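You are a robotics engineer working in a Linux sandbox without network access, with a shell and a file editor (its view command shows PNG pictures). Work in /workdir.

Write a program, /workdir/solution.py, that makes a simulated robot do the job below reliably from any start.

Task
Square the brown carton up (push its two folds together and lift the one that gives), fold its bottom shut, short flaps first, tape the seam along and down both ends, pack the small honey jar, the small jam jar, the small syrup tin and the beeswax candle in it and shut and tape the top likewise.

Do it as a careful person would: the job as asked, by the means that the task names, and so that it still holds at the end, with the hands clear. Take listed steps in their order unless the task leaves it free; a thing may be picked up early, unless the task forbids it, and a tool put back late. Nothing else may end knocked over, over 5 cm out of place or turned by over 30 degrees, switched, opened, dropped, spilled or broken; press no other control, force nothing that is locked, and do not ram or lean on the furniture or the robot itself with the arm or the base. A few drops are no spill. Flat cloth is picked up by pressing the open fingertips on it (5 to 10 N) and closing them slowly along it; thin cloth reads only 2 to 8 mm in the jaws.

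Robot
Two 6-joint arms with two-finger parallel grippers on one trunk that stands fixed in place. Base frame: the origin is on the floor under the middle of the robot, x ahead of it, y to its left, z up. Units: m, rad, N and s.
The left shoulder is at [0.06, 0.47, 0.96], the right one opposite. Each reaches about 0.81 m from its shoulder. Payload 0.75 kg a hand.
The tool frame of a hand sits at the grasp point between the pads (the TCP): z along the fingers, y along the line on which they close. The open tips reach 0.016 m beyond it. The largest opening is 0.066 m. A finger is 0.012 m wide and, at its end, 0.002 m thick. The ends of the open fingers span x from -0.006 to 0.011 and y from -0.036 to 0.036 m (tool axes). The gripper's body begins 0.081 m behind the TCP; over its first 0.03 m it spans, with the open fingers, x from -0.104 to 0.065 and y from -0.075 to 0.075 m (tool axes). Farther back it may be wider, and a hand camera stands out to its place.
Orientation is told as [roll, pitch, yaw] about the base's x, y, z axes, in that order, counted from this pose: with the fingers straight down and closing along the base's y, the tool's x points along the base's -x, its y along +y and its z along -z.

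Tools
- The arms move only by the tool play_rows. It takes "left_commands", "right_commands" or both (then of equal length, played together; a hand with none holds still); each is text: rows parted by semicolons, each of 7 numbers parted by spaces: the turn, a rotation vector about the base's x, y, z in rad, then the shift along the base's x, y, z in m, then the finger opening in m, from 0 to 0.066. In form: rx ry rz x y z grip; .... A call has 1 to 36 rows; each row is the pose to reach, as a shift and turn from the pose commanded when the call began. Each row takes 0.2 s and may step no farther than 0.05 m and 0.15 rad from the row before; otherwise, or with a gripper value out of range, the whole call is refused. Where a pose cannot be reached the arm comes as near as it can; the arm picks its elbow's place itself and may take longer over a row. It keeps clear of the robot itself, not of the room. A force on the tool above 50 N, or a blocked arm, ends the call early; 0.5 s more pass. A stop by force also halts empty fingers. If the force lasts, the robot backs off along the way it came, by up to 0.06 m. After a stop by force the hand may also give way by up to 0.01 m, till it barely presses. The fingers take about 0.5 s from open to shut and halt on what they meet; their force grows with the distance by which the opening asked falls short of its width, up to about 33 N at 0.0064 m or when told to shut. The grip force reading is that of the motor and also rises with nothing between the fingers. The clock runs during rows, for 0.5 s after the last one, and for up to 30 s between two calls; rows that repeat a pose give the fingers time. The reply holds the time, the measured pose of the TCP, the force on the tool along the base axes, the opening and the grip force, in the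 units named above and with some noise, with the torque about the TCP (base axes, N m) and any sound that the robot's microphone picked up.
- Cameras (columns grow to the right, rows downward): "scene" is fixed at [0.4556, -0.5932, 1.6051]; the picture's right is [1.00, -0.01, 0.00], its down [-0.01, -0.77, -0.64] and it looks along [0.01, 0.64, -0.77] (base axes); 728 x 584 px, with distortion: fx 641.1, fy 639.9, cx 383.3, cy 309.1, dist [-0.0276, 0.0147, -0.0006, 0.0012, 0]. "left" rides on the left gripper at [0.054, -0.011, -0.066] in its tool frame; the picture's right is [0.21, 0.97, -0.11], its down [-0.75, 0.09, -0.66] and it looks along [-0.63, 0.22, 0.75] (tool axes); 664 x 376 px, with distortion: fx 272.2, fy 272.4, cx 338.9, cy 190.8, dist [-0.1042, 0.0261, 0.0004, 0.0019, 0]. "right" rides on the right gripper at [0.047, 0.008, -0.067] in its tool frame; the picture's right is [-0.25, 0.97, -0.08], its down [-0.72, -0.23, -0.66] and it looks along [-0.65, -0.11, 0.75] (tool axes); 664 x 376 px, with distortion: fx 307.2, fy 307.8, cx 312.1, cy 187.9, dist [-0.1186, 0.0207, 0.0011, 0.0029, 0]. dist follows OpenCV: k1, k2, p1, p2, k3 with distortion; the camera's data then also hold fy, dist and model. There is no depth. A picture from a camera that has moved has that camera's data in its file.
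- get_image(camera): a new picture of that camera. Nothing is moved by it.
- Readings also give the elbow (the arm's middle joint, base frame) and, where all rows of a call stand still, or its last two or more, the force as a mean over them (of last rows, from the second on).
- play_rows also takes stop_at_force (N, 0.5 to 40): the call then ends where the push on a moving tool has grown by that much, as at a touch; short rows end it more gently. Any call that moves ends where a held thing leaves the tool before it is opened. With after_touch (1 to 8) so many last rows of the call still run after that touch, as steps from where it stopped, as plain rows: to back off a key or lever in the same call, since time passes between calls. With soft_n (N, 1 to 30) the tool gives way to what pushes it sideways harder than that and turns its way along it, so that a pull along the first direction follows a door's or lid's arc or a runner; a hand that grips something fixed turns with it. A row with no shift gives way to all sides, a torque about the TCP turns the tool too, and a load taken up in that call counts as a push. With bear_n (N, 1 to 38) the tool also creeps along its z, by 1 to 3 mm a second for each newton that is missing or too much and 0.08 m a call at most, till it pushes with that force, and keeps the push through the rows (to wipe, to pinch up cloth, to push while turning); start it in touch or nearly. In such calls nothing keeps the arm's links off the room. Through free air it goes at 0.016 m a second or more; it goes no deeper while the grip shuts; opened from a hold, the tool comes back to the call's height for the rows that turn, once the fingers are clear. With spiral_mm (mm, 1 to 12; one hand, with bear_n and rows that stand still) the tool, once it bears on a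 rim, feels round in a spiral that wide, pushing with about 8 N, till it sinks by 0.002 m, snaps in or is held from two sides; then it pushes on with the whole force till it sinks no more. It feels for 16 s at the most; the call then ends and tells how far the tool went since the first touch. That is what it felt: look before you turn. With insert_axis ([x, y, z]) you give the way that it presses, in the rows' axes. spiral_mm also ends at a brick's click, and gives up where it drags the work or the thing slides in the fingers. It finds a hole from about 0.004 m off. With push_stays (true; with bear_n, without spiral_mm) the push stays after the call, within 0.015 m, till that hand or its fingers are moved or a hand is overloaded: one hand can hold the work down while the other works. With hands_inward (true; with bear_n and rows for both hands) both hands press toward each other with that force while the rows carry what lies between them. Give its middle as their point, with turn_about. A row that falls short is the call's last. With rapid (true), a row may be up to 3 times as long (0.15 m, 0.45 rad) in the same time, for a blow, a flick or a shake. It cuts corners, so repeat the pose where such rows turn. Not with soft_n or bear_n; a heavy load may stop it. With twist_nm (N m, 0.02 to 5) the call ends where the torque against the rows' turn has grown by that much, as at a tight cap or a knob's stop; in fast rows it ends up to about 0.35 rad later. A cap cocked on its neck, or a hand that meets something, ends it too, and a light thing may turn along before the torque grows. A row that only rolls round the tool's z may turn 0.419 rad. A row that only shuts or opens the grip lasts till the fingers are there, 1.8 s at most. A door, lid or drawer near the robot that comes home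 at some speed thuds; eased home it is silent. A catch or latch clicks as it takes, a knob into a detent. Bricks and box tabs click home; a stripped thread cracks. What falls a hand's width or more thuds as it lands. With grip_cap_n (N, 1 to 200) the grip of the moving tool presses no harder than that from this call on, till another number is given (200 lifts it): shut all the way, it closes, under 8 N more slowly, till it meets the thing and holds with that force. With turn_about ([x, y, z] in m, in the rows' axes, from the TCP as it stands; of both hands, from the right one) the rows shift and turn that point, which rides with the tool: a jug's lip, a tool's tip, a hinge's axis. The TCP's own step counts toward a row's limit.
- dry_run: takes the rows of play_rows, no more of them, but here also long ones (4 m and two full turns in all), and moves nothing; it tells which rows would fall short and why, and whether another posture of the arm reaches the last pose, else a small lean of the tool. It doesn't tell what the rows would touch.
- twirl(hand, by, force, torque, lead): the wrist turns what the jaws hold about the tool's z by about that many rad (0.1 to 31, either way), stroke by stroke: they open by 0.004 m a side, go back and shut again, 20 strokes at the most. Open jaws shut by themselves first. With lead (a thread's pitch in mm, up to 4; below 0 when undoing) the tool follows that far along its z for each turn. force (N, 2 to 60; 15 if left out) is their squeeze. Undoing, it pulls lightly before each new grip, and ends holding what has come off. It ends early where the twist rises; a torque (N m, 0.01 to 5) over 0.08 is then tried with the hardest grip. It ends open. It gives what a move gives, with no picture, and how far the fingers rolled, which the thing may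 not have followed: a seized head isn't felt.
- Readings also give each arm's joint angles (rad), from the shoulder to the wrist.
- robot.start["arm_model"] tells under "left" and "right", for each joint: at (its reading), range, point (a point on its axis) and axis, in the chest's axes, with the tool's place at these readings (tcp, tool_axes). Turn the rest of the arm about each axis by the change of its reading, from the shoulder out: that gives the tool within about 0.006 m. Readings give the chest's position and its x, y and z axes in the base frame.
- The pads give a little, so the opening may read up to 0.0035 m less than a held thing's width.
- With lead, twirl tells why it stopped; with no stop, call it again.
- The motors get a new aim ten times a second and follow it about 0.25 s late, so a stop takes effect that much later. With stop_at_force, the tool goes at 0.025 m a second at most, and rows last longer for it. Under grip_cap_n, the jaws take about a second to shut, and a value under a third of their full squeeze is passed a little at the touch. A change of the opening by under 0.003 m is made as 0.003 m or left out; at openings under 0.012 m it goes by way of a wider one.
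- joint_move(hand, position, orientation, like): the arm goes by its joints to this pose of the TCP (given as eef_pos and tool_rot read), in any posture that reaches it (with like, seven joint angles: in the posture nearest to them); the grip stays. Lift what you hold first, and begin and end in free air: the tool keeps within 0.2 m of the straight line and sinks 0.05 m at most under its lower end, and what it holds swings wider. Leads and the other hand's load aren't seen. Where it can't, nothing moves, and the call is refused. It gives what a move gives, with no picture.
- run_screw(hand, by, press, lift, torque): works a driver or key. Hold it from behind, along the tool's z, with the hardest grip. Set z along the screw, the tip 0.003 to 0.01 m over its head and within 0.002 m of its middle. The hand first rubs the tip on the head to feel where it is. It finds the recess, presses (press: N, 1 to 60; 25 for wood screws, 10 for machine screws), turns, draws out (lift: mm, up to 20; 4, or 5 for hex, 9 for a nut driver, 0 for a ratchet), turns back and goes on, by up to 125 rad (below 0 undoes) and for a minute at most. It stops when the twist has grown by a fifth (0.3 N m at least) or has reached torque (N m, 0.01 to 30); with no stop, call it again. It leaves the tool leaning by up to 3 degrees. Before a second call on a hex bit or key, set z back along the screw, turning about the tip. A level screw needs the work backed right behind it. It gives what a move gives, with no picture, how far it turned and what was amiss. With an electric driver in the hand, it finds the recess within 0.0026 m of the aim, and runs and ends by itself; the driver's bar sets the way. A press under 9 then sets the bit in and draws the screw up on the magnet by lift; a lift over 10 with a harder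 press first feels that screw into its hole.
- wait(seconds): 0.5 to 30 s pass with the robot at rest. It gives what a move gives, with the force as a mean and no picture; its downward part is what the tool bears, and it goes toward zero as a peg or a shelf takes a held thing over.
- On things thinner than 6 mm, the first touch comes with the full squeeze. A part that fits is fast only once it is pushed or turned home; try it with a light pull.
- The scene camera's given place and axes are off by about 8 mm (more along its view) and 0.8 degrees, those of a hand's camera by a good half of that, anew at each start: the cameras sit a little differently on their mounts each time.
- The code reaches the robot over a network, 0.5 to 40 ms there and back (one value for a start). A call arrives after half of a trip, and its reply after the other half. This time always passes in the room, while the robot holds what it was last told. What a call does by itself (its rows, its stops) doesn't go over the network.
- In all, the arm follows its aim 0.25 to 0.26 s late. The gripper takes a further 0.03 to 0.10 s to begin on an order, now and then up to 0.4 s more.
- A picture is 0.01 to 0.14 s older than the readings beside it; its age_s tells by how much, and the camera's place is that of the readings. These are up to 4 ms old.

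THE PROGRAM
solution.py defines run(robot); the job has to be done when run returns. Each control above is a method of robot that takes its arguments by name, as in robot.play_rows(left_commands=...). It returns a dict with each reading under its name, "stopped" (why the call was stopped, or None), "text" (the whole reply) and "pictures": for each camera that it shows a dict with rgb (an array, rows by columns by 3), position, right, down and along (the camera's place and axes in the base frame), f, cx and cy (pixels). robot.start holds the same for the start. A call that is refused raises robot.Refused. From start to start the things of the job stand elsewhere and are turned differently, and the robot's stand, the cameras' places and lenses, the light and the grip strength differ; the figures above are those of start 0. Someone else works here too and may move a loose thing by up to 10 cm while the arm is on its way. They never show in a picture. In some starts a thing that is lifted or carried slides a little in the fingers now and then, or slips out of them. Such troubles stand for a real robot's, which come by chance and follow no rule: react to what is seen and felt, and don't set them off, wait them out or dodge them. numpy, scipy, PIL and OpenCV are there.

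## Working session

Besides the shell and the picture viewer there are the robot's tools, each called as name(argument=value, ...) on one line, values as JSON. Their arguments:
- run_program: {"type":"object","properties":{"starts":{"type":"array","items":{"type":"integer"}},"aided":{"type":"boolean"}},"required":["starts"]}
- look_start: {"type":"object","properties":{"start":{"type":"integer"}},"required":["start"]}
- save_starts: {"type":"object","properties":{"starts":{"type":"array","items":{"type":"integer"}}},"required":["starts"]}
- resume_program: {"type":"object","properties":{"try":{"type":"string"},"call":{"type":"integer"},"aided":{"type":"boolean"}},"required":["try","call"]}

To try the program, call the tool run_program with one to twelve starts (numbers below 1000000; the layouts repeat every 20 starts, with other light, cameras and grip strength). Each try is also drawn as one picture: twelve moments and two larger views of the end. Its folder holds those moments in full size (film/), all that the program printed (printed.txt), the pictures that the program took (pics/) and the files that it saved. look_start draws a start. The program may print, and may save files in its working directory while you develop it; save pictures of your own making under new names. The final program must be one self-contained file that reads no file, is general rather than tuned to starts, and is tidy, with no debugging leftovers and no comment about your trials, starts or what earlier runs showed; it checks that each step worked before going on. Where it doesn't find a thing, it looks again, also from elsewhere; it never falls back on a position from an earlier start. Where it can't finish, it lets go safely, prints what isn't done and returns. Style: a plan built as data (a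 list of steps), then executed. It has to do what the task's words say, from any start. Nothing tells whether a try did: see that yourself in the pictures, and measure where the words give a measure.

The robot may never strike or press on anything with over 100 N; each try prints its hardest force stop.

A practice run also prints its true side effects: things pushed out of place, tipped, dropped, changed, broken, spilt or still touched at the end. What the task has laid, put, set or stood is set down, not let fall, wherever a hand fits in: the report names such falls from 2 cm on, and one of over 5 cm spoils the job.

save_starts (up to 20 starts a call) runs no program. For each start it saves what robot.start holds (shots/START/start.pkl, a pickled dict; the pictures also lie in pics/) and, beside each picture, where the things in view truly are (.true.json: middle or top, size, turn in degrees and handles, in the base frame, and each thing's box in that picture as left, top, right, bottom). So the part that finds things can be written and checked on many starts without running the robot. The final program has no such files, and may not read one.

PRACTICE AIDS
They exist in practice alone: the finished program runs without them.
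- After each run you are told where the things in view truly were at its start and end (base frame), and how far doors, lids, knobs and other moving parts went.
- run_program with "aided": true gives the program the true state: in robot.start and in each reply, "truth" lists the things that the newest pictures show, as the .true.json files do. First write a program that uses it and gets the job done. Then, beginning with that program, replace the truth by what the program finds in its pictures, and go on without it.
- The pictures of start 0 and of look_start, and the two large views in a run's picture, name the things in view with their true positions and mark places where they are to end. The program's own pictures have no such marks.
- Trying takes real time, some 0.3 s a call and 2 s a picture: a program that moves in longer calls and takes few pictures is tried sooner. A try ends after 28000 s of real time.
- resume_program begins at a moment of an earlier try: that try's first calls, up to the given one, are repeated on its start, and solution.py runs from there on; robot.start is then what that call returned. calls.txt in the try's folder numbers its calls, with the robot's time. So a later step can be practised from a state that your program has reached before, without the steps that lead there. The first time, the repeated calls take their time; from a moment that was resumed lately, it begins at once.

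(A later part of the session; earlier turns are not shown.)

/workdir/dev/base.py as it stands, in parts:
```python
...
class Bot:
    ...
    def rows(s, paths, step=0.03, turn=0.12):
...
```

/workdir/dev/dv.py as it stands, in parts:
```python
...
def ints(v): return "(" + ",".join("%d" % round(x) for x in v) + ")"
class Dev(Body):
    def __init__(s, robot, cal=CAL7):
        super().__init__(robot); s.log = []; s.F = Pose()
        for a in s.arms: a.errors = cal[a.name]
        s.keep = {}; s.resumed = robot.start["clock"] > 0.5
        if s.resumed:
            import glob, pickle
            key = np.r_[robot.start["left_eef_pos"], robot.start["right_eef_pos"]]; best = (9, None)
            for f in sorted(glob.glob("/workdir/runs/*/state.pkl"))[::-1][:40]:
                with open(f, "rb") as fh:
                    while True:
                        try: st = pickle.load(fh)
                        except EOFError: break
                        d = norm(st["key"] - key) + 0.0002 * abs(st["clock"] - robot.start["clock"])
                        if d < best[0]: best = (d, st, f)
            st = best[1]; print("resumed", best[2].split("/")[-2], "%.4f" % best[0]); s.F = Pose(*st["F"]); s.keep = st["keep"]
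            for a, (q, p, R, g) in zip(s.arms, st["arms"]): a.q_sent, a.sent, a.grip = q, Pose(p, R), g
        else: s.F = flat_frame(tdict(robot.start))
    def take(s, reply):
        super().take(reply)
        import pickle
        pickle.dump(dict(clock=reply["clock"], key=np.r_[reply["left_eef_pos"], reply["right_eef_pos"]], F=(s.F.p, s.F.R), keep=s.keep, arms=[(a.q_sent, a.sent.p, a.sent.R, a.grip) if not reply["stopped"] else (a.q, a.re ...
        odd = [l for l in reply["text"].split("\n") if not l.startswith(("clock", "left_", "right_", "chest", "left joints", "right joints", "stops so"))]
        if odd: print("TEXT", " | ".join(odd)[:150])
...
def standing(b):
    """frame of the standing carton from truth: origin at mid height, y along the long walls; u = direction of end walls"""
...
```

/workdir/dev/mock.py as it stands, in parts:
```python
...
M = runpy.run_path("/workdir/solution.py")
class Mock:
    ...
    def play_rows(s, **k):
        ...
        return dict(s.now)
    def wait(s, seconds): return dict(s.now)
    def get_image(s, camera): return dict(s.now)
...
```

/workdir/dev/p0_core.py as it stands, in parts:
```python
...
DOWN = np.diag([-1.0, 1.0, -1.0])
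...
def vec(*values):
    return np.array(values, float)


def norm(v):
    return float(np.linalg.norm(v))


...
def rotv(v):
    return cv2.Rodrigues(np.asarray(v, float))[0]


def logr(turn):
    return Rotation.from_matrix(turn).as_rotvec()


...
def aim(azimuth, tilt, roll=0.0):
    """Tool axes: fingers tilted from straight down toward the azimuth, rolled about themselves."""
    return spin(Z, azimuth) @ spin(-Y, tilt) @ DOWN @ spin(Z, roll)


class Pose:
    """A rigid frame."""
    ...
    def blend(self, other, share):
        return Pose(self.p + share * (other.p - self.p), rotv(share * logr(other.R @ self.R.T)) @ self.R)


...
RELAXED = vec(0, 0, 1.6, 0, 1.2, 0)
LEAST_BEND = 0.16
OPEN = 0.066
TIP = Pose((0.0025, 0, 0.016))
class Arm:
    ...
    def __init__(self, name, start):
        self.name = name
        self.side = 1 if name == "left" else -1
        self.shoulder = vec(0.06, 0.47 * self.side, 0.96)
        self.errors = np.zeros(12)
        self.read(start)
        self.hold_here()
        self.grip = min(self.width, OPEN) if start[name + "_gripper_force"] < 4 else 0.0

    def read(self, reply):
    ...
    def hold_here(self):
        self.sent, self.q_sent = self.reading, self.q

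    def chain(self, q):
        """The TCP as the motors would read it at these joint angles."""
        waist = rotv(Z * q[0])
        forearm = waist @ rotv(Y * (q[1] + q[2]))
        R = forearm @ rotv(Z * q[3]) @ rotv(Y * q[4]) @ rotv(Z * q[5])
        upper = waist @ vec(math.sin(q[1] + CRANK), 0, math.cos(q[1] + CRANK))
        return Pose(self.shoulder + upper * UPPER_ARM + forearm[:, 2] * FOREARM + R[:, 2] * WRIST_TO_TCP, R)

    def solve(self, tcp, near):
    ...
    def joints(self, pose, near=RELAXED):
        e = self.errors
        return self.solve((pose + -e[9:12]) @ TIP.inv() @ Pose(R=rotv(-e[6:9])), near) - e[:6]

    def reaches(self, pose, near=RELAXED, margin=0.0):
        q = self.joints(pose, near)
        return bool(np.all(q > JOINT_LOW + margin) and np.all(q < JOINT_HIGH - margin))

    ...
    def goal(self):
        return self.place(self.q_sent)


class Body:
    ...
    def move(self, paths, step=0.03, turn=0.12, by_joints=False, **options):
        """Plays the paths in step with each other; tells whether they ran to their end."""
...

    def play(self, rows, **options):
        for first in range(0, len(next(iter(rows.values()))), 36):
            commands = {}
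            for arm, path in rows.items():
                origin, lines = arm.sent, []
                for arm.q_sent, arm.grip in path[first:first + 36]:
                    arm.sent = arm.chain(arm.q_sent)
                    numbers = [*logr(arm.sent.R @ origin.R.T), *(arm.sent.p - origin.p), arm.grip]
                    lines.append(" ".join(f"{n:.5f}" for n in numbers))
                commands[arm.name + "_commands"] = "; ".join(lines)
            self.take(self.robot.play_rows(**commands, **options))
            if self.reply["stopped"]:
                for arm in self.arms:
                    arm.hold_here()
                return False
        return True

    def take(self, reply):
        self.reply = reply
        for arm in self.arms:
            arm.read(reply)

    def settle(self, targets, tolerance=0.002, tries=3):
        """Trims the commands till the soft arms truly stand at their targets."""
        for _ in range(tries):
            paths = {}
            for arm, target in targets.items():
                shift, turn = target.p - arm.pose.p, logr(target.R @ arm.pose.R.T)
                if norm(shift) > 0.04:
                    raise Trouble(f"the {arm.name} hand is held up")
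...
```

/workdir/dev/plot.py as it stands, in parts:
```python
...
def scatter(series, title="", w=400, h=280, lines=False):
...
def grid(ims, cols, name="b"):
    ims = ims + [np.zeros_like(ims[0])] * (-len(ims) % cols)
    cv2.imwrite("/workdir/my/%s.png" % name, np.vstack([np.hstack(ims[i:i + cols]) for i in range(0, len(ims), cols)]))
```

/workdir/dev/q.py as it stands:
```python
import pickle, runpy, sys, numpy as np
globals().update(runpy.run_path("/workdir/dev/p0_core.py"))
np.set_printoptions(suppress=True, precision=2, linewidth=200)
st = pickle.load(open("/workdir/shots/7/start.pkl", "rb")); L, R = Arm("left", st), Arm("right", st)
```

resume_program(try="024_start7", call=22, aided=true)

```text
start 7: the program ran to its end; ended at 74 s after 16 calls; force stops 0; side effects: none; picture: runs/028_start7/film.png
truly, at the start (base frame, m): brown carton middle [0.435, 0.008, 0.743], turned -102.0 degrees; small honey jar middle [0.351, 0.247, 0.775], turned -174.0 degrees; brown carton inside top [0.392, 0.017, 0.829], turned -102.0 degrees; small jam jar middle [0.483, 0.26, 0.772], turned 170.0 degrees; small syrup tin middle [0.303, -0.389, 0.776], turned 125.0 degrees; beeswax candle middle [0.565, -0.293, 0.77], turned 32.0 degrees; brown carton left bottom flap middle [0.354, 0.061, 0.75], turned to 0.0 degrees (shut 90.0, open 0.0); brown carton front bottom flap middle [0.343, 0.027, 0.743], turned to 0.0 degrees (shut 90.0, open 0.0); brown carton left wall middle [0.442, 0.042, 0.75], turned to 2.0 degrees (shut 90.0, open 0.0); brown carton back bottom flap middle [0.308, -0.139, 0.752], turned to 0.0 degrees (shut 90.0, open 0.0); brown carton right bottom flap middle [0.305, -0.174, 0.746], turned to -0.0 degrees (shut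 90.0, open 0.0); brown carton back wall middle [0.4, -0.158, 0.752], turned to 178.0 degrees (shut 90.0, open 0.0); brown carton left top flap middle [0.53, 0.024, 0.75], turned to 0.0 degrees (shut 90.0, open 0.0); brown carton right wall middle [0.393, -0.193, 0.746], turned to 2.0 degrees (shut 90.0, open 0.0); brown carton front top flap middle [0.527, -0.011, 0.743], turned to 0.0 degrees (shut 90.0, open 0.0); brown carton back top flap middle [0.492, -0.178, 0.752], turned to 0.0 degrees (shut 90.0, open 0.0)
truly, at the end (base frame, m): brown carton middle [0.366, 0.029, 0.877], turned -95.0 degrees; small honey jar middle [0.38, 0.448, 0.775], turned -140.0 degrees; small syrup tin middle [0.303, -0.389, 0.776], turned 125.0 degrees; beeswax candle middle [0.663, -0.355, 0.77], turned 22.0 degrees; brown carton right bottom flap middle [0.443, -0.101, 0.966], turned to 11.8 degrees (shut 90.0, open 0.0); brown carton left bottom flap middle [0.461, 0.132, 0.967], turned to 1.2 degrees (shut 90.0, open 0.0); brown carton left wall middle [0.461, 0.133, 0.877], turned to 83.0 degrees (shut 90.0, open 0.0); brown carton right wall middle [0.442, -0.11, 0.877], turned to 83.0 degrees (shut 90.0, open 0.0); brown carton back bottom flap middle [0.538, -0.006, 0.971], turned to -1.5 degrees (shut 90.0, open 0.0); brown carton left top flap middle [0.461, 0.133, 0.787], turned to -0.0 degrees (shut 90.0, open 0.0); brown carton front bottom flap middle [0.366, 0.029, 0.971], turned to 0.0 degrees (shut 90.0, open 0.0); brown carton right top flap middle [0.441, -0.11, 0.787], turned to 0.0 degrees (shut 90.0, open 0.0); brown carton back wall middle [0.537, -0.005, 0.877], turned to 97.0 degrees (shut 90.0, open 0.0); brown carton front top flap middle [0.366, 0.028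, 0.784], turned to 0.2 degrees (shut 90.0, open 0.0); carton leaflet middle [0.757, 0.004, 0.874], turned -78.0 degrees; red tape gun middle [0.522, -0.478, 0.77], turned -63.0 degrees
truly, parts that move: brown carton left bottom flap turns from 90 (shut) to 0 (open) degrees: 0 at the start, 0 to 12.7 on the way, 1.2 at the end; brown carton front bottom flap turns from 90 (shut) to 0 (open) degrees: 0 at the start, 0 to 0 on the way, 0 at the end; brown carton left wall turns from 90 (shut) to 0 (open) degrees: 2 at the start, 2 to 135 on the way, 83 at the end; brown carton back bottom flap turns from 90 (shut) to 0 (open) degrees: 0 at the start, -1.8 to 0 on the way, -1.5 at the end; brown carton right bottom flap turns from 90 (shut) to 0 (open) degrees: -0 at the start, -0 to 31.9 on the way, 11.8 at the end; brown carton back wall turns from 90 (shut) to 0 (open) degrees: 178 at the start, 45 to 178 on the way, 97 at the end; brown carton left top flap turns from 90 (shut) to 0 (open) degrees: 0 at the start, 0 to 0 on the way, -0 at the end; brown carton right wall turns from 90 (shut) to 0 (open) degrees: 2 at the start, 2 to 135 on the way, 83 at the end
resumed 024_start7 0.0003
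over R(0,23,150) e(0,-3,7) F(-4,-8,6) lw=135 C(0,2,1) y-102 t0
back R(-1,-71,232) e(-1,1,-12) F(6,8,-2) lw=73 C(-1,30,1) y-102 t0
off lw=71 C(-1,30,1) y-102 t0
right L(-1,141,101) e(-1,1,6) F(-1,2,4) R(-2,-121,110) e(-2,-6,-2) F(-4,-6,1) lw=73 C(0,37,1) y-102 t0
open lw=73 C(0,31,11) y-102 t5
clamp L(3,136,101) e(3,13,6) F(-5,12,6) R(3,-109,112) e(3,-10,2) F(-4,-18,5) lw=87 C(5,11,10) y-102 t5
turned lw=83 C(-72,15,188) y-96 t90
down L(14,137,137) e(4,14,7) F(-12,14,9) R(32,-110,130) e(7,-11,0) F(-4,-19,5) lw=82 C(-71,15,137) y-96 t90
MARK down t=67.7
free lw=83 C(-74,13,135) y-96 t90
MARK free t=68.6
gap L(10,133,221) e(0,1,-14) F(4,2,-5) R(24,-111,235) e(-1,-3,0) F(-4,-5,2) lw=83 C(-74,11,135) y-95 t90
gap L(11,128,220) e(1,6,-15) F(1,5,-4) R(26,-103,236) e(1,-5,1) F(-4,-10,2) lb=6 lw=84 rb=10 C(-72,9,136) y-95 t90
gap L(12,117,220) e(2,10,-15) F(-3,8,-3) R(30,-91,235) e(5,-8,0) F(-5,-13,2) kb=-2 lb=13 lw=83 rb=32 C(-69,-1,140) y-94 t90
rel lw=83 rb=12 C(-72,7,135) y-95 t90
```

```bash
cd /workdir/dev
cat > t1.py <<'E'
def run(robot):
    import pickle
    b = Dev(robot); rng = np.random.default_rng(1); log = []
    def rand(a):
        while True:
            p = Pose((rng.uniform(0.25, 0.5), a.side * rng.uniform(0.17, 0.5), rng.uniform(0.95, 1.1)), aim(-a.side * rng.uniform(0, 100), rng.uniform(0, 90), rng.uniform(-180, 180)))
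            q = a.joints(p)
            if a.reaches(p, margin=0.3) and q[4] > 0.6: return q
    def go(T):
        n = max(1, int(max(np.abs(T[a] - a.q_sent).max() for a in b.arms) / 0.055) + 1)
        b.play({a: [(a.q_sent + (T[a] - a.q_sent) * (i + 1) / n, OPEN) for i in range(n)] for a in b.arms}, rapid=True)
        log.append([(a.q_sent.copy(), a.q.copy(), a.force.copy(), np.array(b.reply[a.name + "_moment"]), n) for a in b.arms])
    for i in range(9):
        go({a: rand(a) for a in b.arms})
        for s in (0.08, 0.08, 0.03, 0.03, 0.01, 0.01, 0.0):
            go({a: a.q_sent + rng.uniform(-s, s, 6) for a in b.arms})
    pickle.dump(log, open("track.pkl", "wb"))
E
./mk p0_core.py dv.py t1.py; python3 mock.py 3
```

```text
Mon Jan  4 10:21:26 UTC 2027
mock ok, 161 s, min wrist 0.52
```

run_program(starts=[3,10], aided=true)

```text
start 3: the program ran to its end; ended at 164 s after 82 calls; force stops 0; side effects: none; picture: runs/029_start3/film.png
truly, at the start (base frame, m): brown carton middle [0.443, 0.155, 0.739], turned -91.0 degrees; small honey jar middle [0.548, -0.183, 0.772], turned 129.0 degrees; brown carton inside top [0.398, 0.155, 0.826], turned -91.0 degrees; small jam jar middle [0.333, 0.387, 0.769], turned -74.0 degrees; small syrup tin middle [0.559, 0.342, 0.773], turned 150.0 degrees; beeswax candle middle [0.485, -0.194, 0.767], turned 71.0 degrees; brown carton back bottom flap middle [0.346, -0.014, 0.749], turned to 0.0 degrees (shut 90.0, open 0.0); brown carton right bottom flap middle [0.35, -0.049, 0.742], turned to -0.0 degrees (shut 90.0, open 0.0); brown carton left bottom flap middle [0.354, 0.191, 0.746], turned to 0.0 degrees (shut 90.0, open 0.0); brown carton left wall middle [0.443, 0.19, 0.746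], turned to 2.0 degrees (shut 90.0, open 0.0); brown carton back wall middle [0.44, -0.015, 0.749], turned to 178.0 degrees (shut 90.0, open 0.0); brown carton right wall middle [0.44, -0.051, 0.742], turned to 2.0 degrees (shut 90.0, open 0.0); brown carton front bottom flap middle [0.349, 0.156, 0.739], turned to 0.0 degrees (shut 90.0, open 0.0); brown carton left top flap middle [0.533, 0.188, 0.746], turned to 0.0 degrees (shut 90.0, open 0.0); brown carton front top flap middle [0.537, 0.153, 0.739], turned to 0.0 degrees (shut 90.0, open 0.0); brown carton back top flap middle [0.534, -0.017, 0.749], turned to 0.0 degrees (shut 90.0, open 0.0)
truly, at the end (base frame, m): brown carton middle [0.443, 0.155, 0.739], turned -91.0 degrees; small honey jar middle [0.548, -0.183, 0.772], turned 129.0 degrees; brown carton inside top [0.398, 0.155, 0.826], turned -91.0 degrees; small jam jar middle [0.333, 0.387, 0.769], turned -74.0 degrees; small syrup tin middle [0.559, 0.342, 0.773], turned 150.0 degrees; beeswax candle middle [0.485, -0.194, 0.767], turned 71.0 degrees; brown carton left wall middle [0.443, 0.19, 0.746], turned to 2.0 degrees (shut 90.0, open 0.0); brown carton left top flap middle [0.533, 0.188, 0.746], turned to 0.0 degrees (shut 90.0, open 0.0); brown carton left bottom flap middle [0.354, 0.191, 0.746], turned to 0.0 degrees (shut 90.0, open 0.0); red tape gun middle [0.58, -0.313, 0.767], turned 22.0 degrees
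truly, parts that move: brown carton back bottom flap turns from 90 (shut) to 0 (open) degrees: 0 at the start, 0 to 0 on the way, 0 at the end; brown carton right bottom flap turns from 90 (shut) to 0 (open) degrees: -0 at the start, -0 to -0 on the way, -0 at the end; brown carton left bottom flap turns from 90 (shut) to 0 (open) degrees: 0 at the start, 0 to 0 on the way, 0 at the end; brown carton left wall turns from 90 (shut) to 0 (open) degrees: 2 at the start, 2 to 2 on the way, 2 at the end; brown carton back wall turns from 90 (shut) to 0 (open) degrees: 178 at the start, 178 to 178 on the way, 178 at the end; brown carton right wall turns from 90 (shut) to 0 (open) degrees: 2 at the start, 2 to 2 on the way, 2 at the end; brown carton front bottom flap turns from 90 (shut) to 0 (open) degrees: 0 at the start, 0 to 0 on the way, 0 at the end; brown carton left top flap turns from 90 (shut) to 0 (open) degrees: 0 at the start, 0 to 0 on the way, 0 at the end

start 10: the program ran to its end; ended at 167 s after 82 calls; force stops 0; side effects: none; picture: runs/029_start10/film.png
truly, at the start (base frame, m): small honey jar middle [0.551, -0.329, 0.773], turned -87.0 degrees; brown carton inside top [0.389, 0.01, 0.827], turned -101.0 degrees; small jam jar middle [0.328, 0.307, 0.77], turned -108.0 degrees; small syrup tin middle [0.553, 0.255, 0.774], turned 112.0 degrees; beeswax candle middle [0.384, -0.319, 0.768], turned -48.0 degrees; brown carton back bottom flap middle [0.307, -0.147, 0.75], turned to 0.0 degrees (shut 90.0, open 0.0); brown carton back wall middle [0.399, -0.165, 0.75], turned to 178.0 degrees (shut 90.0, open 0.0); brown carton right bottom flap middle [0.303, -0.182, 0.744], turned to -0.0 degrees (shut 90.0,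 open 0.0); brown carton right wall middle [0.392, -0.2, 0.744], turned to 2.0 degrees (shut 90.0, open 0.0); brown carton front bottom flap middle [0.34, 0.02, 0.741], turned to 0.0 degrees (shut 90.0, open 0.0); brown carton back top flap middle [0.491, -0.184, 0.75], turned to 0.0 degrees (shut 90.0, open 0.0); brown carton left bottom flap middle [0.351, 0.054, 0.747], turned to 0.0 degrees (shut 90.0, open 0.0); brown carton right top flap middle [0.48, -0.217, 0.744], turned to -0.0 degrees (shut 90.0, open 0.0); brown carton left wall middle [0.439, 0.036, 0.747], turned to 2.0 degrees (shut 90.0, open 0.0); brown carton front top flap middle [0.524, -0.017, 0.741], turned to 0.0 degrees (shut 90.0, open 0.0); brown carton left top flap middle [0.527, 0.018, 0.747], turned to 0.0 degrees (shut 90.0, open 0.0)
truly, at the end (base frame, m): small honey jar middle [0.551, -0.329, 0.773], turned -87.0 degrees; brown carton inside top [0.389, 0.01, 0.827], turned -101.0 degrees; small jam jar middle [0.328, 0.307, 0.77], turned -108.0 degrees; small syrup tin middle [0.553, 0.255, 0.774], turned 112.0 degrees; beeswax candle middle [0.384, -0.319, 0.768], turned -48.0 degrees; red tape gun middle [0.409, -0.478, 0.768], turned -16.0 degrees; brown carton right bottom flap middle [0.303, -0.182, 0.744], turned to -0.0 degrees (shut 90.0, open 0.0); brown carton back bottom flap middle [0.307, -0.147, 0.75], turned to 0.0 degrees (shut 90.0, open 0.0); brown carton back wall middle [0.399, -0.165, 0.75], turned to 178.0 degrees (shut 90.0, open 0.0); brown carton right top flap middle [0.48, -0.217, 0.744], turned to -0.0 degrees (shut 90.0, open 0.0); brown carton back top flap middle [0.491, -0.184, 0.75], turned to 0.0 degrees (shut 90.0, open 0.0)
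truly, parts that move: brown carton back bottom flap turns from 90 (shut) to 0 (open) degrees: 0 at the start, 0 to 0 on the way, 0 at the end; brown carton back wall turns from 90 (shut) to 0 (open) degrees: 178 at the start, 178 to 178 on the way, 178 at the end; brown carton right bottom flap turns from 90 (shut) to 0 (open) degrees: -0 at the start, -0 to -0 on the way, -0 at the end; brown carton right wall turns from 90 (shut) to 0 (open) degrees: 2 at the start, 2 to 2 on the way, 2 at the end; brown carton front bottom flap turns from 90 (shut) to 0 (open) degrees: 0 at the start, 0 to 0 on the way, 0 at the end; brown carton back top flap turns from 90 (shut) to 0 (open) degrees: 0 at the start, 0 to 0 on the way, 0 at the end; brown carton left bottom flap turns from 90 (shut) to 0 (open) degrees: 0 at the start, 0 to 0 on the way, 0 at the end; brown carton right top flap turns from 90 (shut) to 0 (open) degrees: -0 at the start, -0 to -0 on the way, -0 at the end
```

```bash
cd /workdir/dev; cat plot.py | head -30; python3 - <<'E'
import pickle, numpy as np
np.set_printoptions(suppress=True, precision=1, linewidth=200)
for run in ('029_start3','029_start10'):
    log=pickle.load(open(f'/workdir/runs/{run}/track.pkl','rb'))
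    for a in (0,1):
        S=np.array([l[a][0] for l in log]); Q=np.array([l[a][1] for l in log])
        E=(Q-S)[1:]*1000; D=np.diff(Q,axis=0)*1000
        print(run,a,' | '.join("%5.1f±%.1f %5.1f±%.1f"%(E[D[:,j]>4,j].mean(),E[D[:,j]>4,j].std(),E[D[:,j]<-4,j].mean(),E[D[:,j]<-4,j].std()) for j in range(6)))
E
```

```text
import numpy as np, cv2
def scatter(series, title="", w=400, h=280, lines=False):
    im = np.full((h, w, 3), 255, np.uint8); A = np.vstack([np.column_stack(s) for s in series]); lo, hi = A.min(0), A.max(0); hi = np.maximum(hi, lo + 1e-9)
    f = lambda x, y: (int(10 + (x - lo[0]) / (hi[0] - lo[0]) * (w - 20)), int(h - 10 - (y - lo[1]) / (hi[1] - lo[1]) * (h - 40)))
    cv2.line(im, f(lo[0], 0), f(hi[0], 0), (200,) * 3); cv2.line(im, f(0, lo[1]), f(0, hi[1]), (200,) * 3)
    for s, c in zip(series, [(200, 0, 0), (0, 0, 220), (0, 150, 0), (0, 150, 220), (200, 0, 200), (0, 0, 0)]):
        P = [f(x, y) for x, y in zip(*s)]
        for p in P: cv2.circle(im, p, 2, c, -1)
        if lines: cv2.polylines(im, [np.array(P)], False, c)
    cv2.putText(im, "%s x[%.3g,%.3g] y[%.3g,%.3g]" % (title, lo[0], hi[0], lo[1], hi[1]), (4, 14), 0, 0.42, (0, 0, 0)); cv2.rectangle(im, (0, 0), (w - 1, h - 1), (0, 0, 0))
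    return im
def grid(ims, cols, name="b"):
    ims = ims + [np.zeros_like(ims[0])] * (-len(ims) % cols)
    cv2.imwrite("/workdir/my/%s.png" % name, np.vstack([np.hstack(ims[i:i + cols]) for i in range(0, len(ims), cols)]))
029_start3 0  -2.8±12.8   4.8±9.4 |  -3.5±6.3  23.7±5.7 | -14.8±9.1   3.5±8.8 |  -5.3±19.6   5.8±23.2 |  16.7±13.3   5.6±17.6 |  -3.6±22.7  -8.0±22.3
029_start3 1   1.9±12.1   3.4±15.8 | -12.9±9.8  11.4±14.4 | -29.8±14.9 -10.3±14.3 | -15.3±29.2  -2.0±26.1 |  28.5±22.7  36.0±25.6 |  10.6±33.8  20.2±32.1
029_start10 0   2.1±13.1  10.6±9.2 |  -9.0±6.6  22.2±8.7 | -20.9±13.4   2.9±11.4 |  -9.0±17.0   1.1±16.3 |  27.8±20.6  15.3±22.0 |  -0.0±17.0   5.4±21.2
029_start10 1   4.2±8.8  10.4±14.4 |  -6.3±7.7  19.1±11.6 | -25.9±11.2  -8.5±10.2 | -11.4±26.7  -0.7±22.3 |  17.2±19.4  23.9±22.0 |  11.7±27.2  20.3±29.6
```

```bash
cd /workdir/dev; python3 - <<'E'
import pickle, numpy as np
from plot import *
ims=[]
for run,a in (('029_start3',0),('029_start3',1),('029_start10',1)):
    log=pickle.load(open(f'/workdir/runs/{run}/track.pkl','rb'))
    S=np.array([l[a][0] for l in log]); Q=np.array([l[a][1] for l in log])
    E=(Q-S)[1:]*1000; D=np.diff(S,axis=0)*1000; t=np.arange(len(E))
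    for j in (0,1,2,4):
        ims.append(scatter([(t[m],E[m,j]) for m in (D[:,j]>25,D[:,j]<-25,abs(D[:,j])<=25)],"j%d"%j,320,200))
grid(ims,4)
E
grep -c . ../runs/029_start3/printed.txt; head -3 ../runs/029_start3/printed.txt
```

```text
0
```

View /workdir/my/b.png

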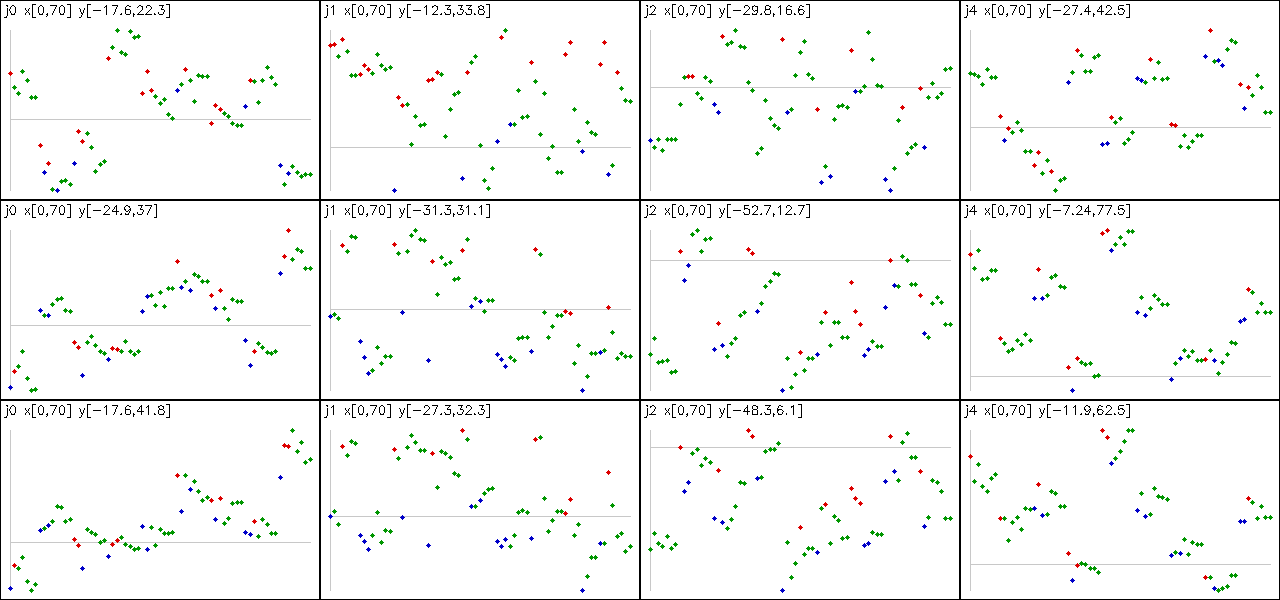

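```bash
cd /workdir/dev; cat > f1.py <<'E'
exec(open('/workdir/dev/q.py').read())
np.set_printoptions(precision=1)
def jac(arm,q):
    P=arm.chain(q); J=np.zeros((6,6))
    for j in range(6):
        d=np.zeros(6); d[j]=1e-5; Q=arm.chain(q+d); J[:3,j]=(Q.p-P.p)/1e-5; J[3:,j]=logr(Q.R@P.R.T)/1e-5
    return J
def grav(arm,q):
    J=jac(arm,q); P=arm.chain(q); return -(J[2]+np.cross(J[3:].T,-0.11*P.R[:,2])[:,2])
for run in ('029_start3','029_start10'):
    log=pickle.load(open(f'/workdir/runs/{run}/track.pkl','rb'))
    for a,arm in enumerate((L,R)):
        S=np.array([l[a][0] for l in log]); Q=np.array([l[a][1] for l in log]); G=np.array([grav(arm,q) for q in Q])
        def cmd(x): return np.array([arm.solve(arm.chain(s)@Pose(R=rotv(x[3:6]))+x[:3],s) for s in S])
        def res(x):
            C=cmd(x)+G*x[12:18]; w=x[6:12]+np.abs(G)*x[18:24]
            return np.r_[(np.clip(Q[:-1],(C-w)[1:],(C+w)[1:])-Q[1:]).ravel(),x[12:]*0.01]*1000
        s=least_squares(res,np.r_[np.zeros(6),np.ones(6)*0.005,np.zeros(12)],x_scale=0.01); x=s.x
        print(run,a,'off',x[:6]*1000,'w',x[6:12]*1000,'\n   g',x[12:18]*1000,'wg',x[18:]*1000,'rms',s.fun[:-12].reshape(-1,6).std(0))
        E=cmd(x)-Q; T=np.array([jac(arm,q).T@np.r_[l[a][2],l[a][3]] for q,l in zip(Q,log)])
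        fit=[np.linalg.lstsq(np.c_[E[:,j],G[:,j]],T[:,j],rcond=None)[0] for j in range(6)]
        print('   k',np.array([f[0] for f in fit]),np.array([f[1] for f in fit]),'res mrad',np.array([(T[:,j]-np.c_[E[:,j],G[:,j]]@fit[j]).std()/abs(fit[j][0])*1000 for j in range(6)]))
        if a==1 and run[-1]=='0':
            from plot import *
            D=np.diff(Q,axis=0)*1000
            grid([scatter([(np.clip(D[:,j],-60,60),-E[1:,j]*1000)],"j%d"%j,320,200) for j in range(6)],3)
E
python3 f1.py
```

```text
029_start3 0 off [  0.   -0.3   6.    6.  -16.2  -1.1] w [ 2.5 -1.9  8.6  2.7  5.4  3.3] 
   g [ 0.  47.6 22.5 81.9 25.  -0. ] wg [ -0.   52.8  -1.1 -43.7 -12.8   0. ] rms [2.4 1.9 2.6 3.4 2.5 5.1]
   k [ -44.4  -31.  -280.4  -12.9  -24.    -1.7] [ 4.5e+11  3.3e-01 -5.9e+00  1.5e+00  6.7e+00  4.8e+08] res mrad [ 7.6 31.4  3.3 19.5 47.8 20.5]
029_start3 1 off [ -0.5  -0.8  12.  -23.1 -12.   -0.1] w [2.8 7.  6.9 3.  5.6 3.6] 
   g [ 0.  40.7 27.2 81.2  9.  -0. ] wg [ -0.   25.2   4.2  18.9 -22.5   0. ] rms [2.7 2.4 2.1 2.7 2.6 3.8]
   k [ -29.3  -29.9 -253.4    0.5  -51.5   -2.2] [-4.5e+11 -2.6e-01 -5.6e+00  2.0e+00  4.8e+00 -6.3e+08] res mrad [ 17.3  25.2   3.4 687.5  19.7  15.8]
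029_start10 0 off [ -0.6   0.8   8.   16.5 -12.5  -0.7] w [ 2.9  7.6 10.   2.3  3.8  4. ] 
   g [-0.  42.2 25.6 65.5 37.1  0. ] wg [ -0.   25.7  -2.7 -10.9  55.3   0. ] rms [2.2 1.7 2.2 3.4 2.7 4.6]
   k [ -51.   -18.  -278.2   -6.2   -6.1   -1. ] [ 1.7e+11  1.1e+00 -7.0e+00  4.6e-01  6.0e+00  8.7e+08] res mrad [  7.5  55.9   3.2  48.  202.9  38.4]
029_start10 1 off [  0.8   0.7   8.6 -17.8 -13.7   1.7] w [ 4.1  9.7 10.5  2.6  3.7  3.7] 
   g [ -0.   35.9  25.2 103.9  51.5   0. ] wg [ 0.  16.7 -8.  23.7 23.6  0. ] rms [2.1 2.2 1.5 3.3 2.3 4.1]
   k [ -65.9  -41.2 -270.6   -1.3  -62.3   -1.9] [ 4.7e+10 -2.1e-01 -5.1e+00  1.5e+00  5.9e+00 -4.2e+08] res mrad [  8.5  19.3   3.9 270.2  17.   19.2]
```

View /workdir/my/b.png

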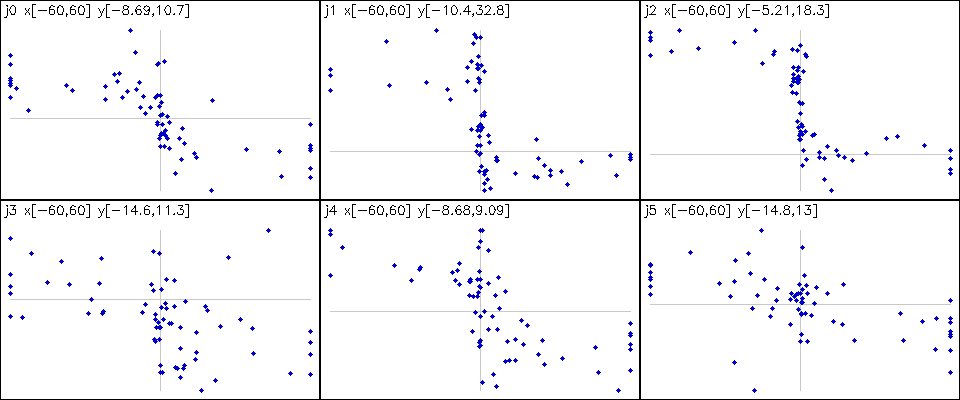

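```bash
cd /workdir/dev; python3 - <<'E'
s=open('p0_core.py').read()
s=s.replace("LEAST_BEND = 0.16\n","""JOINT_SAG = vec(0, 0.041, 0.025, 0.08, 0.03, 0)
JOINT_DRAG = vec(0.003, 0.007, 0.009, 0.0027, 0.0045, 0.0036)
JOINT_DRAG_BY_LEVER = vec(0, 0.023, 0, 0, 0, 0)
JOINT_STIFFNESS = vec(200, 265, 227, 30, 60, 20)
LEAST_BEND = 0.16
""")
s=s.replace("""        self.errors = np.zeros(12)
""","""        self.errors = np.zeros(12)
        self.load = (0.0, np.zeros(3))
""")
s=s.replace("""        self.sent, self.q_sent = self.reading, self.q
""","""        self.sent, self.q_sent, self.lead = self.reading, self.q, np.zeros(6)

    def levers(self, q, point):
        \"\"\"The arm of a weight at this point of the tool about each joint.\"\"\"
        height = (self.chain(q) @ point)[2]
        return np.array([height - (self.chain(q + d) @ point)[2] for d in np.eye(6) * 1e-5]) / 1e-5

    def command(self, q):
        \"\"\"Takes q as the next aim; returns the pose to ask for, ahead of the joints' friction and sag.\"\"\"
        self.lead = np.clip(self.lead + (q - self.q_sent) / 0.0015, -1, 1)
        self.q_sent = q
        own = self.levers(q, vec(0, 0, -0.11))
        sag = JOINT_SAG * own + self.load[0] * self.levers(q, self.load[1]) / JOINT_STIFFNESS
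        return self.chain(q - sag + self.lead * (JOINT_DRAG + JOINT_DRAG_BY_LEVER * np.abs(own)))
""")
a=s.index("    def play(self"); c=s.index("    def take(self")
s=s[:a]+'''    def play(self, rows, **options):
        arms = list(rows)
        table = [[(arm.sent, arm.grip) for arm in arms]]
        for row in zip(*rows.values()):
            last, new = table[-1], [(arm.command(q), grip) for arm, (q, grip) in zip(arms, row)]
            parts = max(math.ceil(max(norm(b.p - a.p) / 0.049, norm(logr(b.R @ a.R.T)) / 0.147, 1))
                        for (a, _), (b, _) in zip(last, new))
            table += [[(a.blend(b, (i + 1) / parts), grip) for (a, _), (b, grip) in zip(last, new)] for i in range(parts)]
        for first in range(1, len(table), 36):
            commands = {}
            for arm, path in zip(arms, zip(*table[first:first + 36])):
                commands[arm.name + "_commands"] = "; ".join(
                    " ".join(f"{n:.5f}" for n in (*logr(pose.R @ arm.sent.R.T), *(pose.p - arm.sent.p), grip))
                    for pose, grip in path)
                arm.sent, arm.grip = path[-1]
            self.take(self.robot.play_rows(**commands, **options))
            if self.reply["stopped"]:
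                return False
        return True

    def swing(self, arm, pose, near=RELAXED):
        """Goes by the joints, also into another posture of the wrist."""
        q = arm.joints(pose, near)
        arm.sent = arm.command(q)
        like = np.insert(q * vec(-arm.side, 1, 1, -arm.side, 1, -arm.side), 2, 0)
        self.take(self.robot.joint_move(hand=arm.name, position=arm.sent.p.tolist(), like=like.tolist(),
                                        orientation=Rotation.from_matrix(arm.sent.R @ DOWN).as_euler("xyz").tolist()))

'''+s[c:]
s=s.replace("""            arm.read(reply)

""","""            arm.read(reply)
            if reply["stopped"]:
                arm.hold_here()

""")
open('p0_core.py','w').write(s)
s=open('dv.py').read()
s=s.replace("""for a, (q, p, R, g) in zip(s.arms, st["arms"]): a.q_sent, a.sent, a.grip = q, Pose(p, R), g""","""for a, (q, p, R, g, a.lead, a.load) in zip(s.arms, st["arms"]): a.q_sent, a.sent, a.grip = q, Pose(p, R), g""")
s=s.replace("""[(a.q_sent, a.sent.p, a.sent.R, a.grip) if not reply["stopped"] else (a.q, a.reading.p, a.reading.R, a.grip) for a in s.arms]""","""[(a.q_sent, a.sent.p, a.sent.R, a.grip, a.lead, a.load) for a in s.arms]""")
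open('dv.py','w').write(s)
s=open('mock.py').read()
s=s.replace("    def wait(s","""    def joint_move(s, hand, position, orientation, like):
        a = s.arms[hand]; a.sent = M["Pose"](position, Rotation.from_euler("xyz", orientation).as_matrix() @ M["DOWN"]); a.q = np.delete(like, 2); a.q[[0, 3, 5]] *= -a.side
        return s.play_rows(**{hand + "_commands": "0 0 0 0 0 0 %f" % s.now[hand + "_grip_width"]})
    def wait(s""")
open('mock.py','w').write(s)
open('t1.py','w').write('''
def run(robot):
    b = Dev(robot); rng = np.random.default_rng(2)
    def rand(a):
        while True:
            p = Pose((rng.uniform(0.3, 0.55), a.side * rng.uniform(0.17, 0.4), rng.uniform(0.97, 1.1)), aim(-a.side * rng.uniform(30, 100), rng.uniform(0, 90), rng.uniform(-180, 180)))
            q = a.joints(p)
            if a.reaches(p, margin=0.45) and q[4] > 0.7: return p
    for a in b.arms: b.swing(a, rand(a)); print(b.reply["clock"], ints((a.q - a.q_sent) * 1000))
    E = []
    for i in range(3):
        b.move({a: [rand(a)] for a in b.arms}, by_joints=True)
        for s in (0.0, 0.02, 0.01, 0.005, 0.003):
            b.move({a: [a.goal + rng.uniform(-s, s, 3)] for a in b.arms}); E.append([np.r_[a.pose.p - a.goal.p, logr(a.pose.R @ a.goal.R.T)] * 1000 for a in b.arms])
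    print(np.mean(E, 0).round(1), np.std(E, 0).round(1))
''')
E
./mk p0_core.py dv.py t1.py; python3 mock.py 4
```

```text
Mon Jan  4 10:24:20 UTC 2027
mock ok, 34 s, min wrist 0.69
```

run_program(starts=[4], aided=true)

```text
start 4: the program ran to its end; ended at 39 s after 22 calls; force stops 0; side effects: none; picture: runs/030_start4/film.png
truly, at the start (base frame, m): brown carton middle [0.47, 0.139, 0.745], turned -92.0 degrees; small honey jar middle [0.519, -0.234, 0.778], turned -9.0 degrees; brown carton inside top [0.426, 0.141, 0.832], turned -92.0 degrees; small jam jar middle [0.287, 0.295, 0.775], turned -81.0 degrees; small syrup tin middle [0.471, 0.38, 0.779], turned 126.0 degrees; beeswax candle middle [0.35, -0.257, 0.773], turned 48.0 degrees; brown carton back bottom flap middle [0.37, -0.027, 0.755], turned to 0.0 degrees (shut 90.0, open 0.0); brown carton back wall middle [0.464, -0.031, 0.755], turned to 178.0 degrees (shut 90.0, open 0.0); brown carton left bottom flap middle [0.382, 0.178, 0.752], turned to 0.0 degrees (shut 90.0, open 0.0); brown carton left wall middle [0.472, 0.174, 0.752], turned to 2.0 degrees (shut 90.0, open 0.0); brown carton front bottom flap middle [0.376, 0.143, 0.745], turned to 0.0 degrees (shut 90.0, open 0.0); brown carton back top flap middle [0.557, -0.034, 0.755], turned to 0.0 degrees (shut 90.0, open 0.0); brown carton left top flap middle [0.561, 0.171, 0.752], turned to 0.0 degrees (shut 90.0, open 0.0); brown carton front top flap middle [0.564, 0.135, 0.745], turned to 0.0 degrees (shut 90.0, open 0.0); red tape gun middle [0.482, -0.413, 0.773], turned 15.0 degrees
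truly, at the end (base frame, m): brown carton middle [0.47, 0.139, 0.745], turned -92.0 degrees; small honey jar middle [0.519, -0.234, 0.778], turned -9.0 degrees; brown carton inside top [0.426, 0.141, 0.832], turned -92.0 degrees; small jam jar middle [0.287, 0.295, 0.775], turned -81.0 degrees; small syrup tin middle [0.471, 0.38, 0.779], turned 126.0 degrees; beeswax candle middle [0.35, -0.257, 0.773], turned 48.0 degrees; brown carton left bottom flap middle [0.382, 0.178, 0.752], turned to 0.0 degrees (shut 90.0, open 0.0); brown carton front bottom flap middle [0.376, 0.143, 0.745], turned to 0.0 degrees (shut 90.0, open 0.0); red tape gun middle [0.482, -0.413, 0.773], turned 15.0 degrees; brown carton left wall middle [0.472, 0.174, 0.752], turned to 2.0 degrees (shut 90.0, open 0.0); brown carton back bottom flap middle [0.37, -0.027, 0.755], turned to 0.0 degrees (shut 90.0, open 0.0); brown carton left top flap middle [0.561, 0.171, 0.752], turned to 0.0 degrees (shut 90.0, open 0.0); brown carton front top flap middle [0.564, 0.135, 0.745], turned to 0.0 degrees (shut 90.0, open 0.0); brown carton back wall middle [0.464, -0.031, 0.755], turned to 178.0 degrees (shut 90.0, open 0.0); brown carton back top flap middle [0.557, -0.034, 0.755], turned to 0.0 degrees (shut 90.0, open 0.0)
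truly, parts that move: brown carton back bottom flap turns from 90 (shut) to 0 (open) degrees: 0 at the start, 0 to 0 on the way, 0 at the end; brown carton back wall turns from 90 (shut) to 0 (open) degrees: 178 at the start, 178 to 178 on the way, 178 at the end; brown carton left bottom flap turns from 90 (shut) to 0 (open) degrees: 0 at the start, 0 to 0 on the way, 0 at the end; brown carton left wall turns from 90 (shut) to 0 (open) degrees: 2 at the start, 2 to 2 on the way, 2 at the end; brown carton front bottom flap turns from 90 (shut) to 0 (open) degrees: 0 at the start, 0 to 0 on the way, 0 at the end; brown carton back top flap turns from 90 (shut) to 0 (open) degrees: 0 at the start, 0 to 0 on the way, 0 at the end; brown carton left top flap turns from 90 (shut) to 0 (open) degrees: 0 at the start, 0 to 0 on the way, 0 at the end; brown carton front top flap turns from 90 (shut) to 0 (open) degrees: 0 at the start, 0 to 0 on the way, 0 at the end
1.9 (-2,2,-1,5,-2,-3)
4.4 (1,3,1,-2,-3,1)
[[ 0.5  0.6  0.1 -1.  -0.3  0.1]
 [ 0.5  0.5  0.  -0.3  0.4 -0.1]] [[0.8 0.6 1.6 2.5 5.4 2.3]
 [0.8 0.8 1.  2.6 4.1 2.6]]
```

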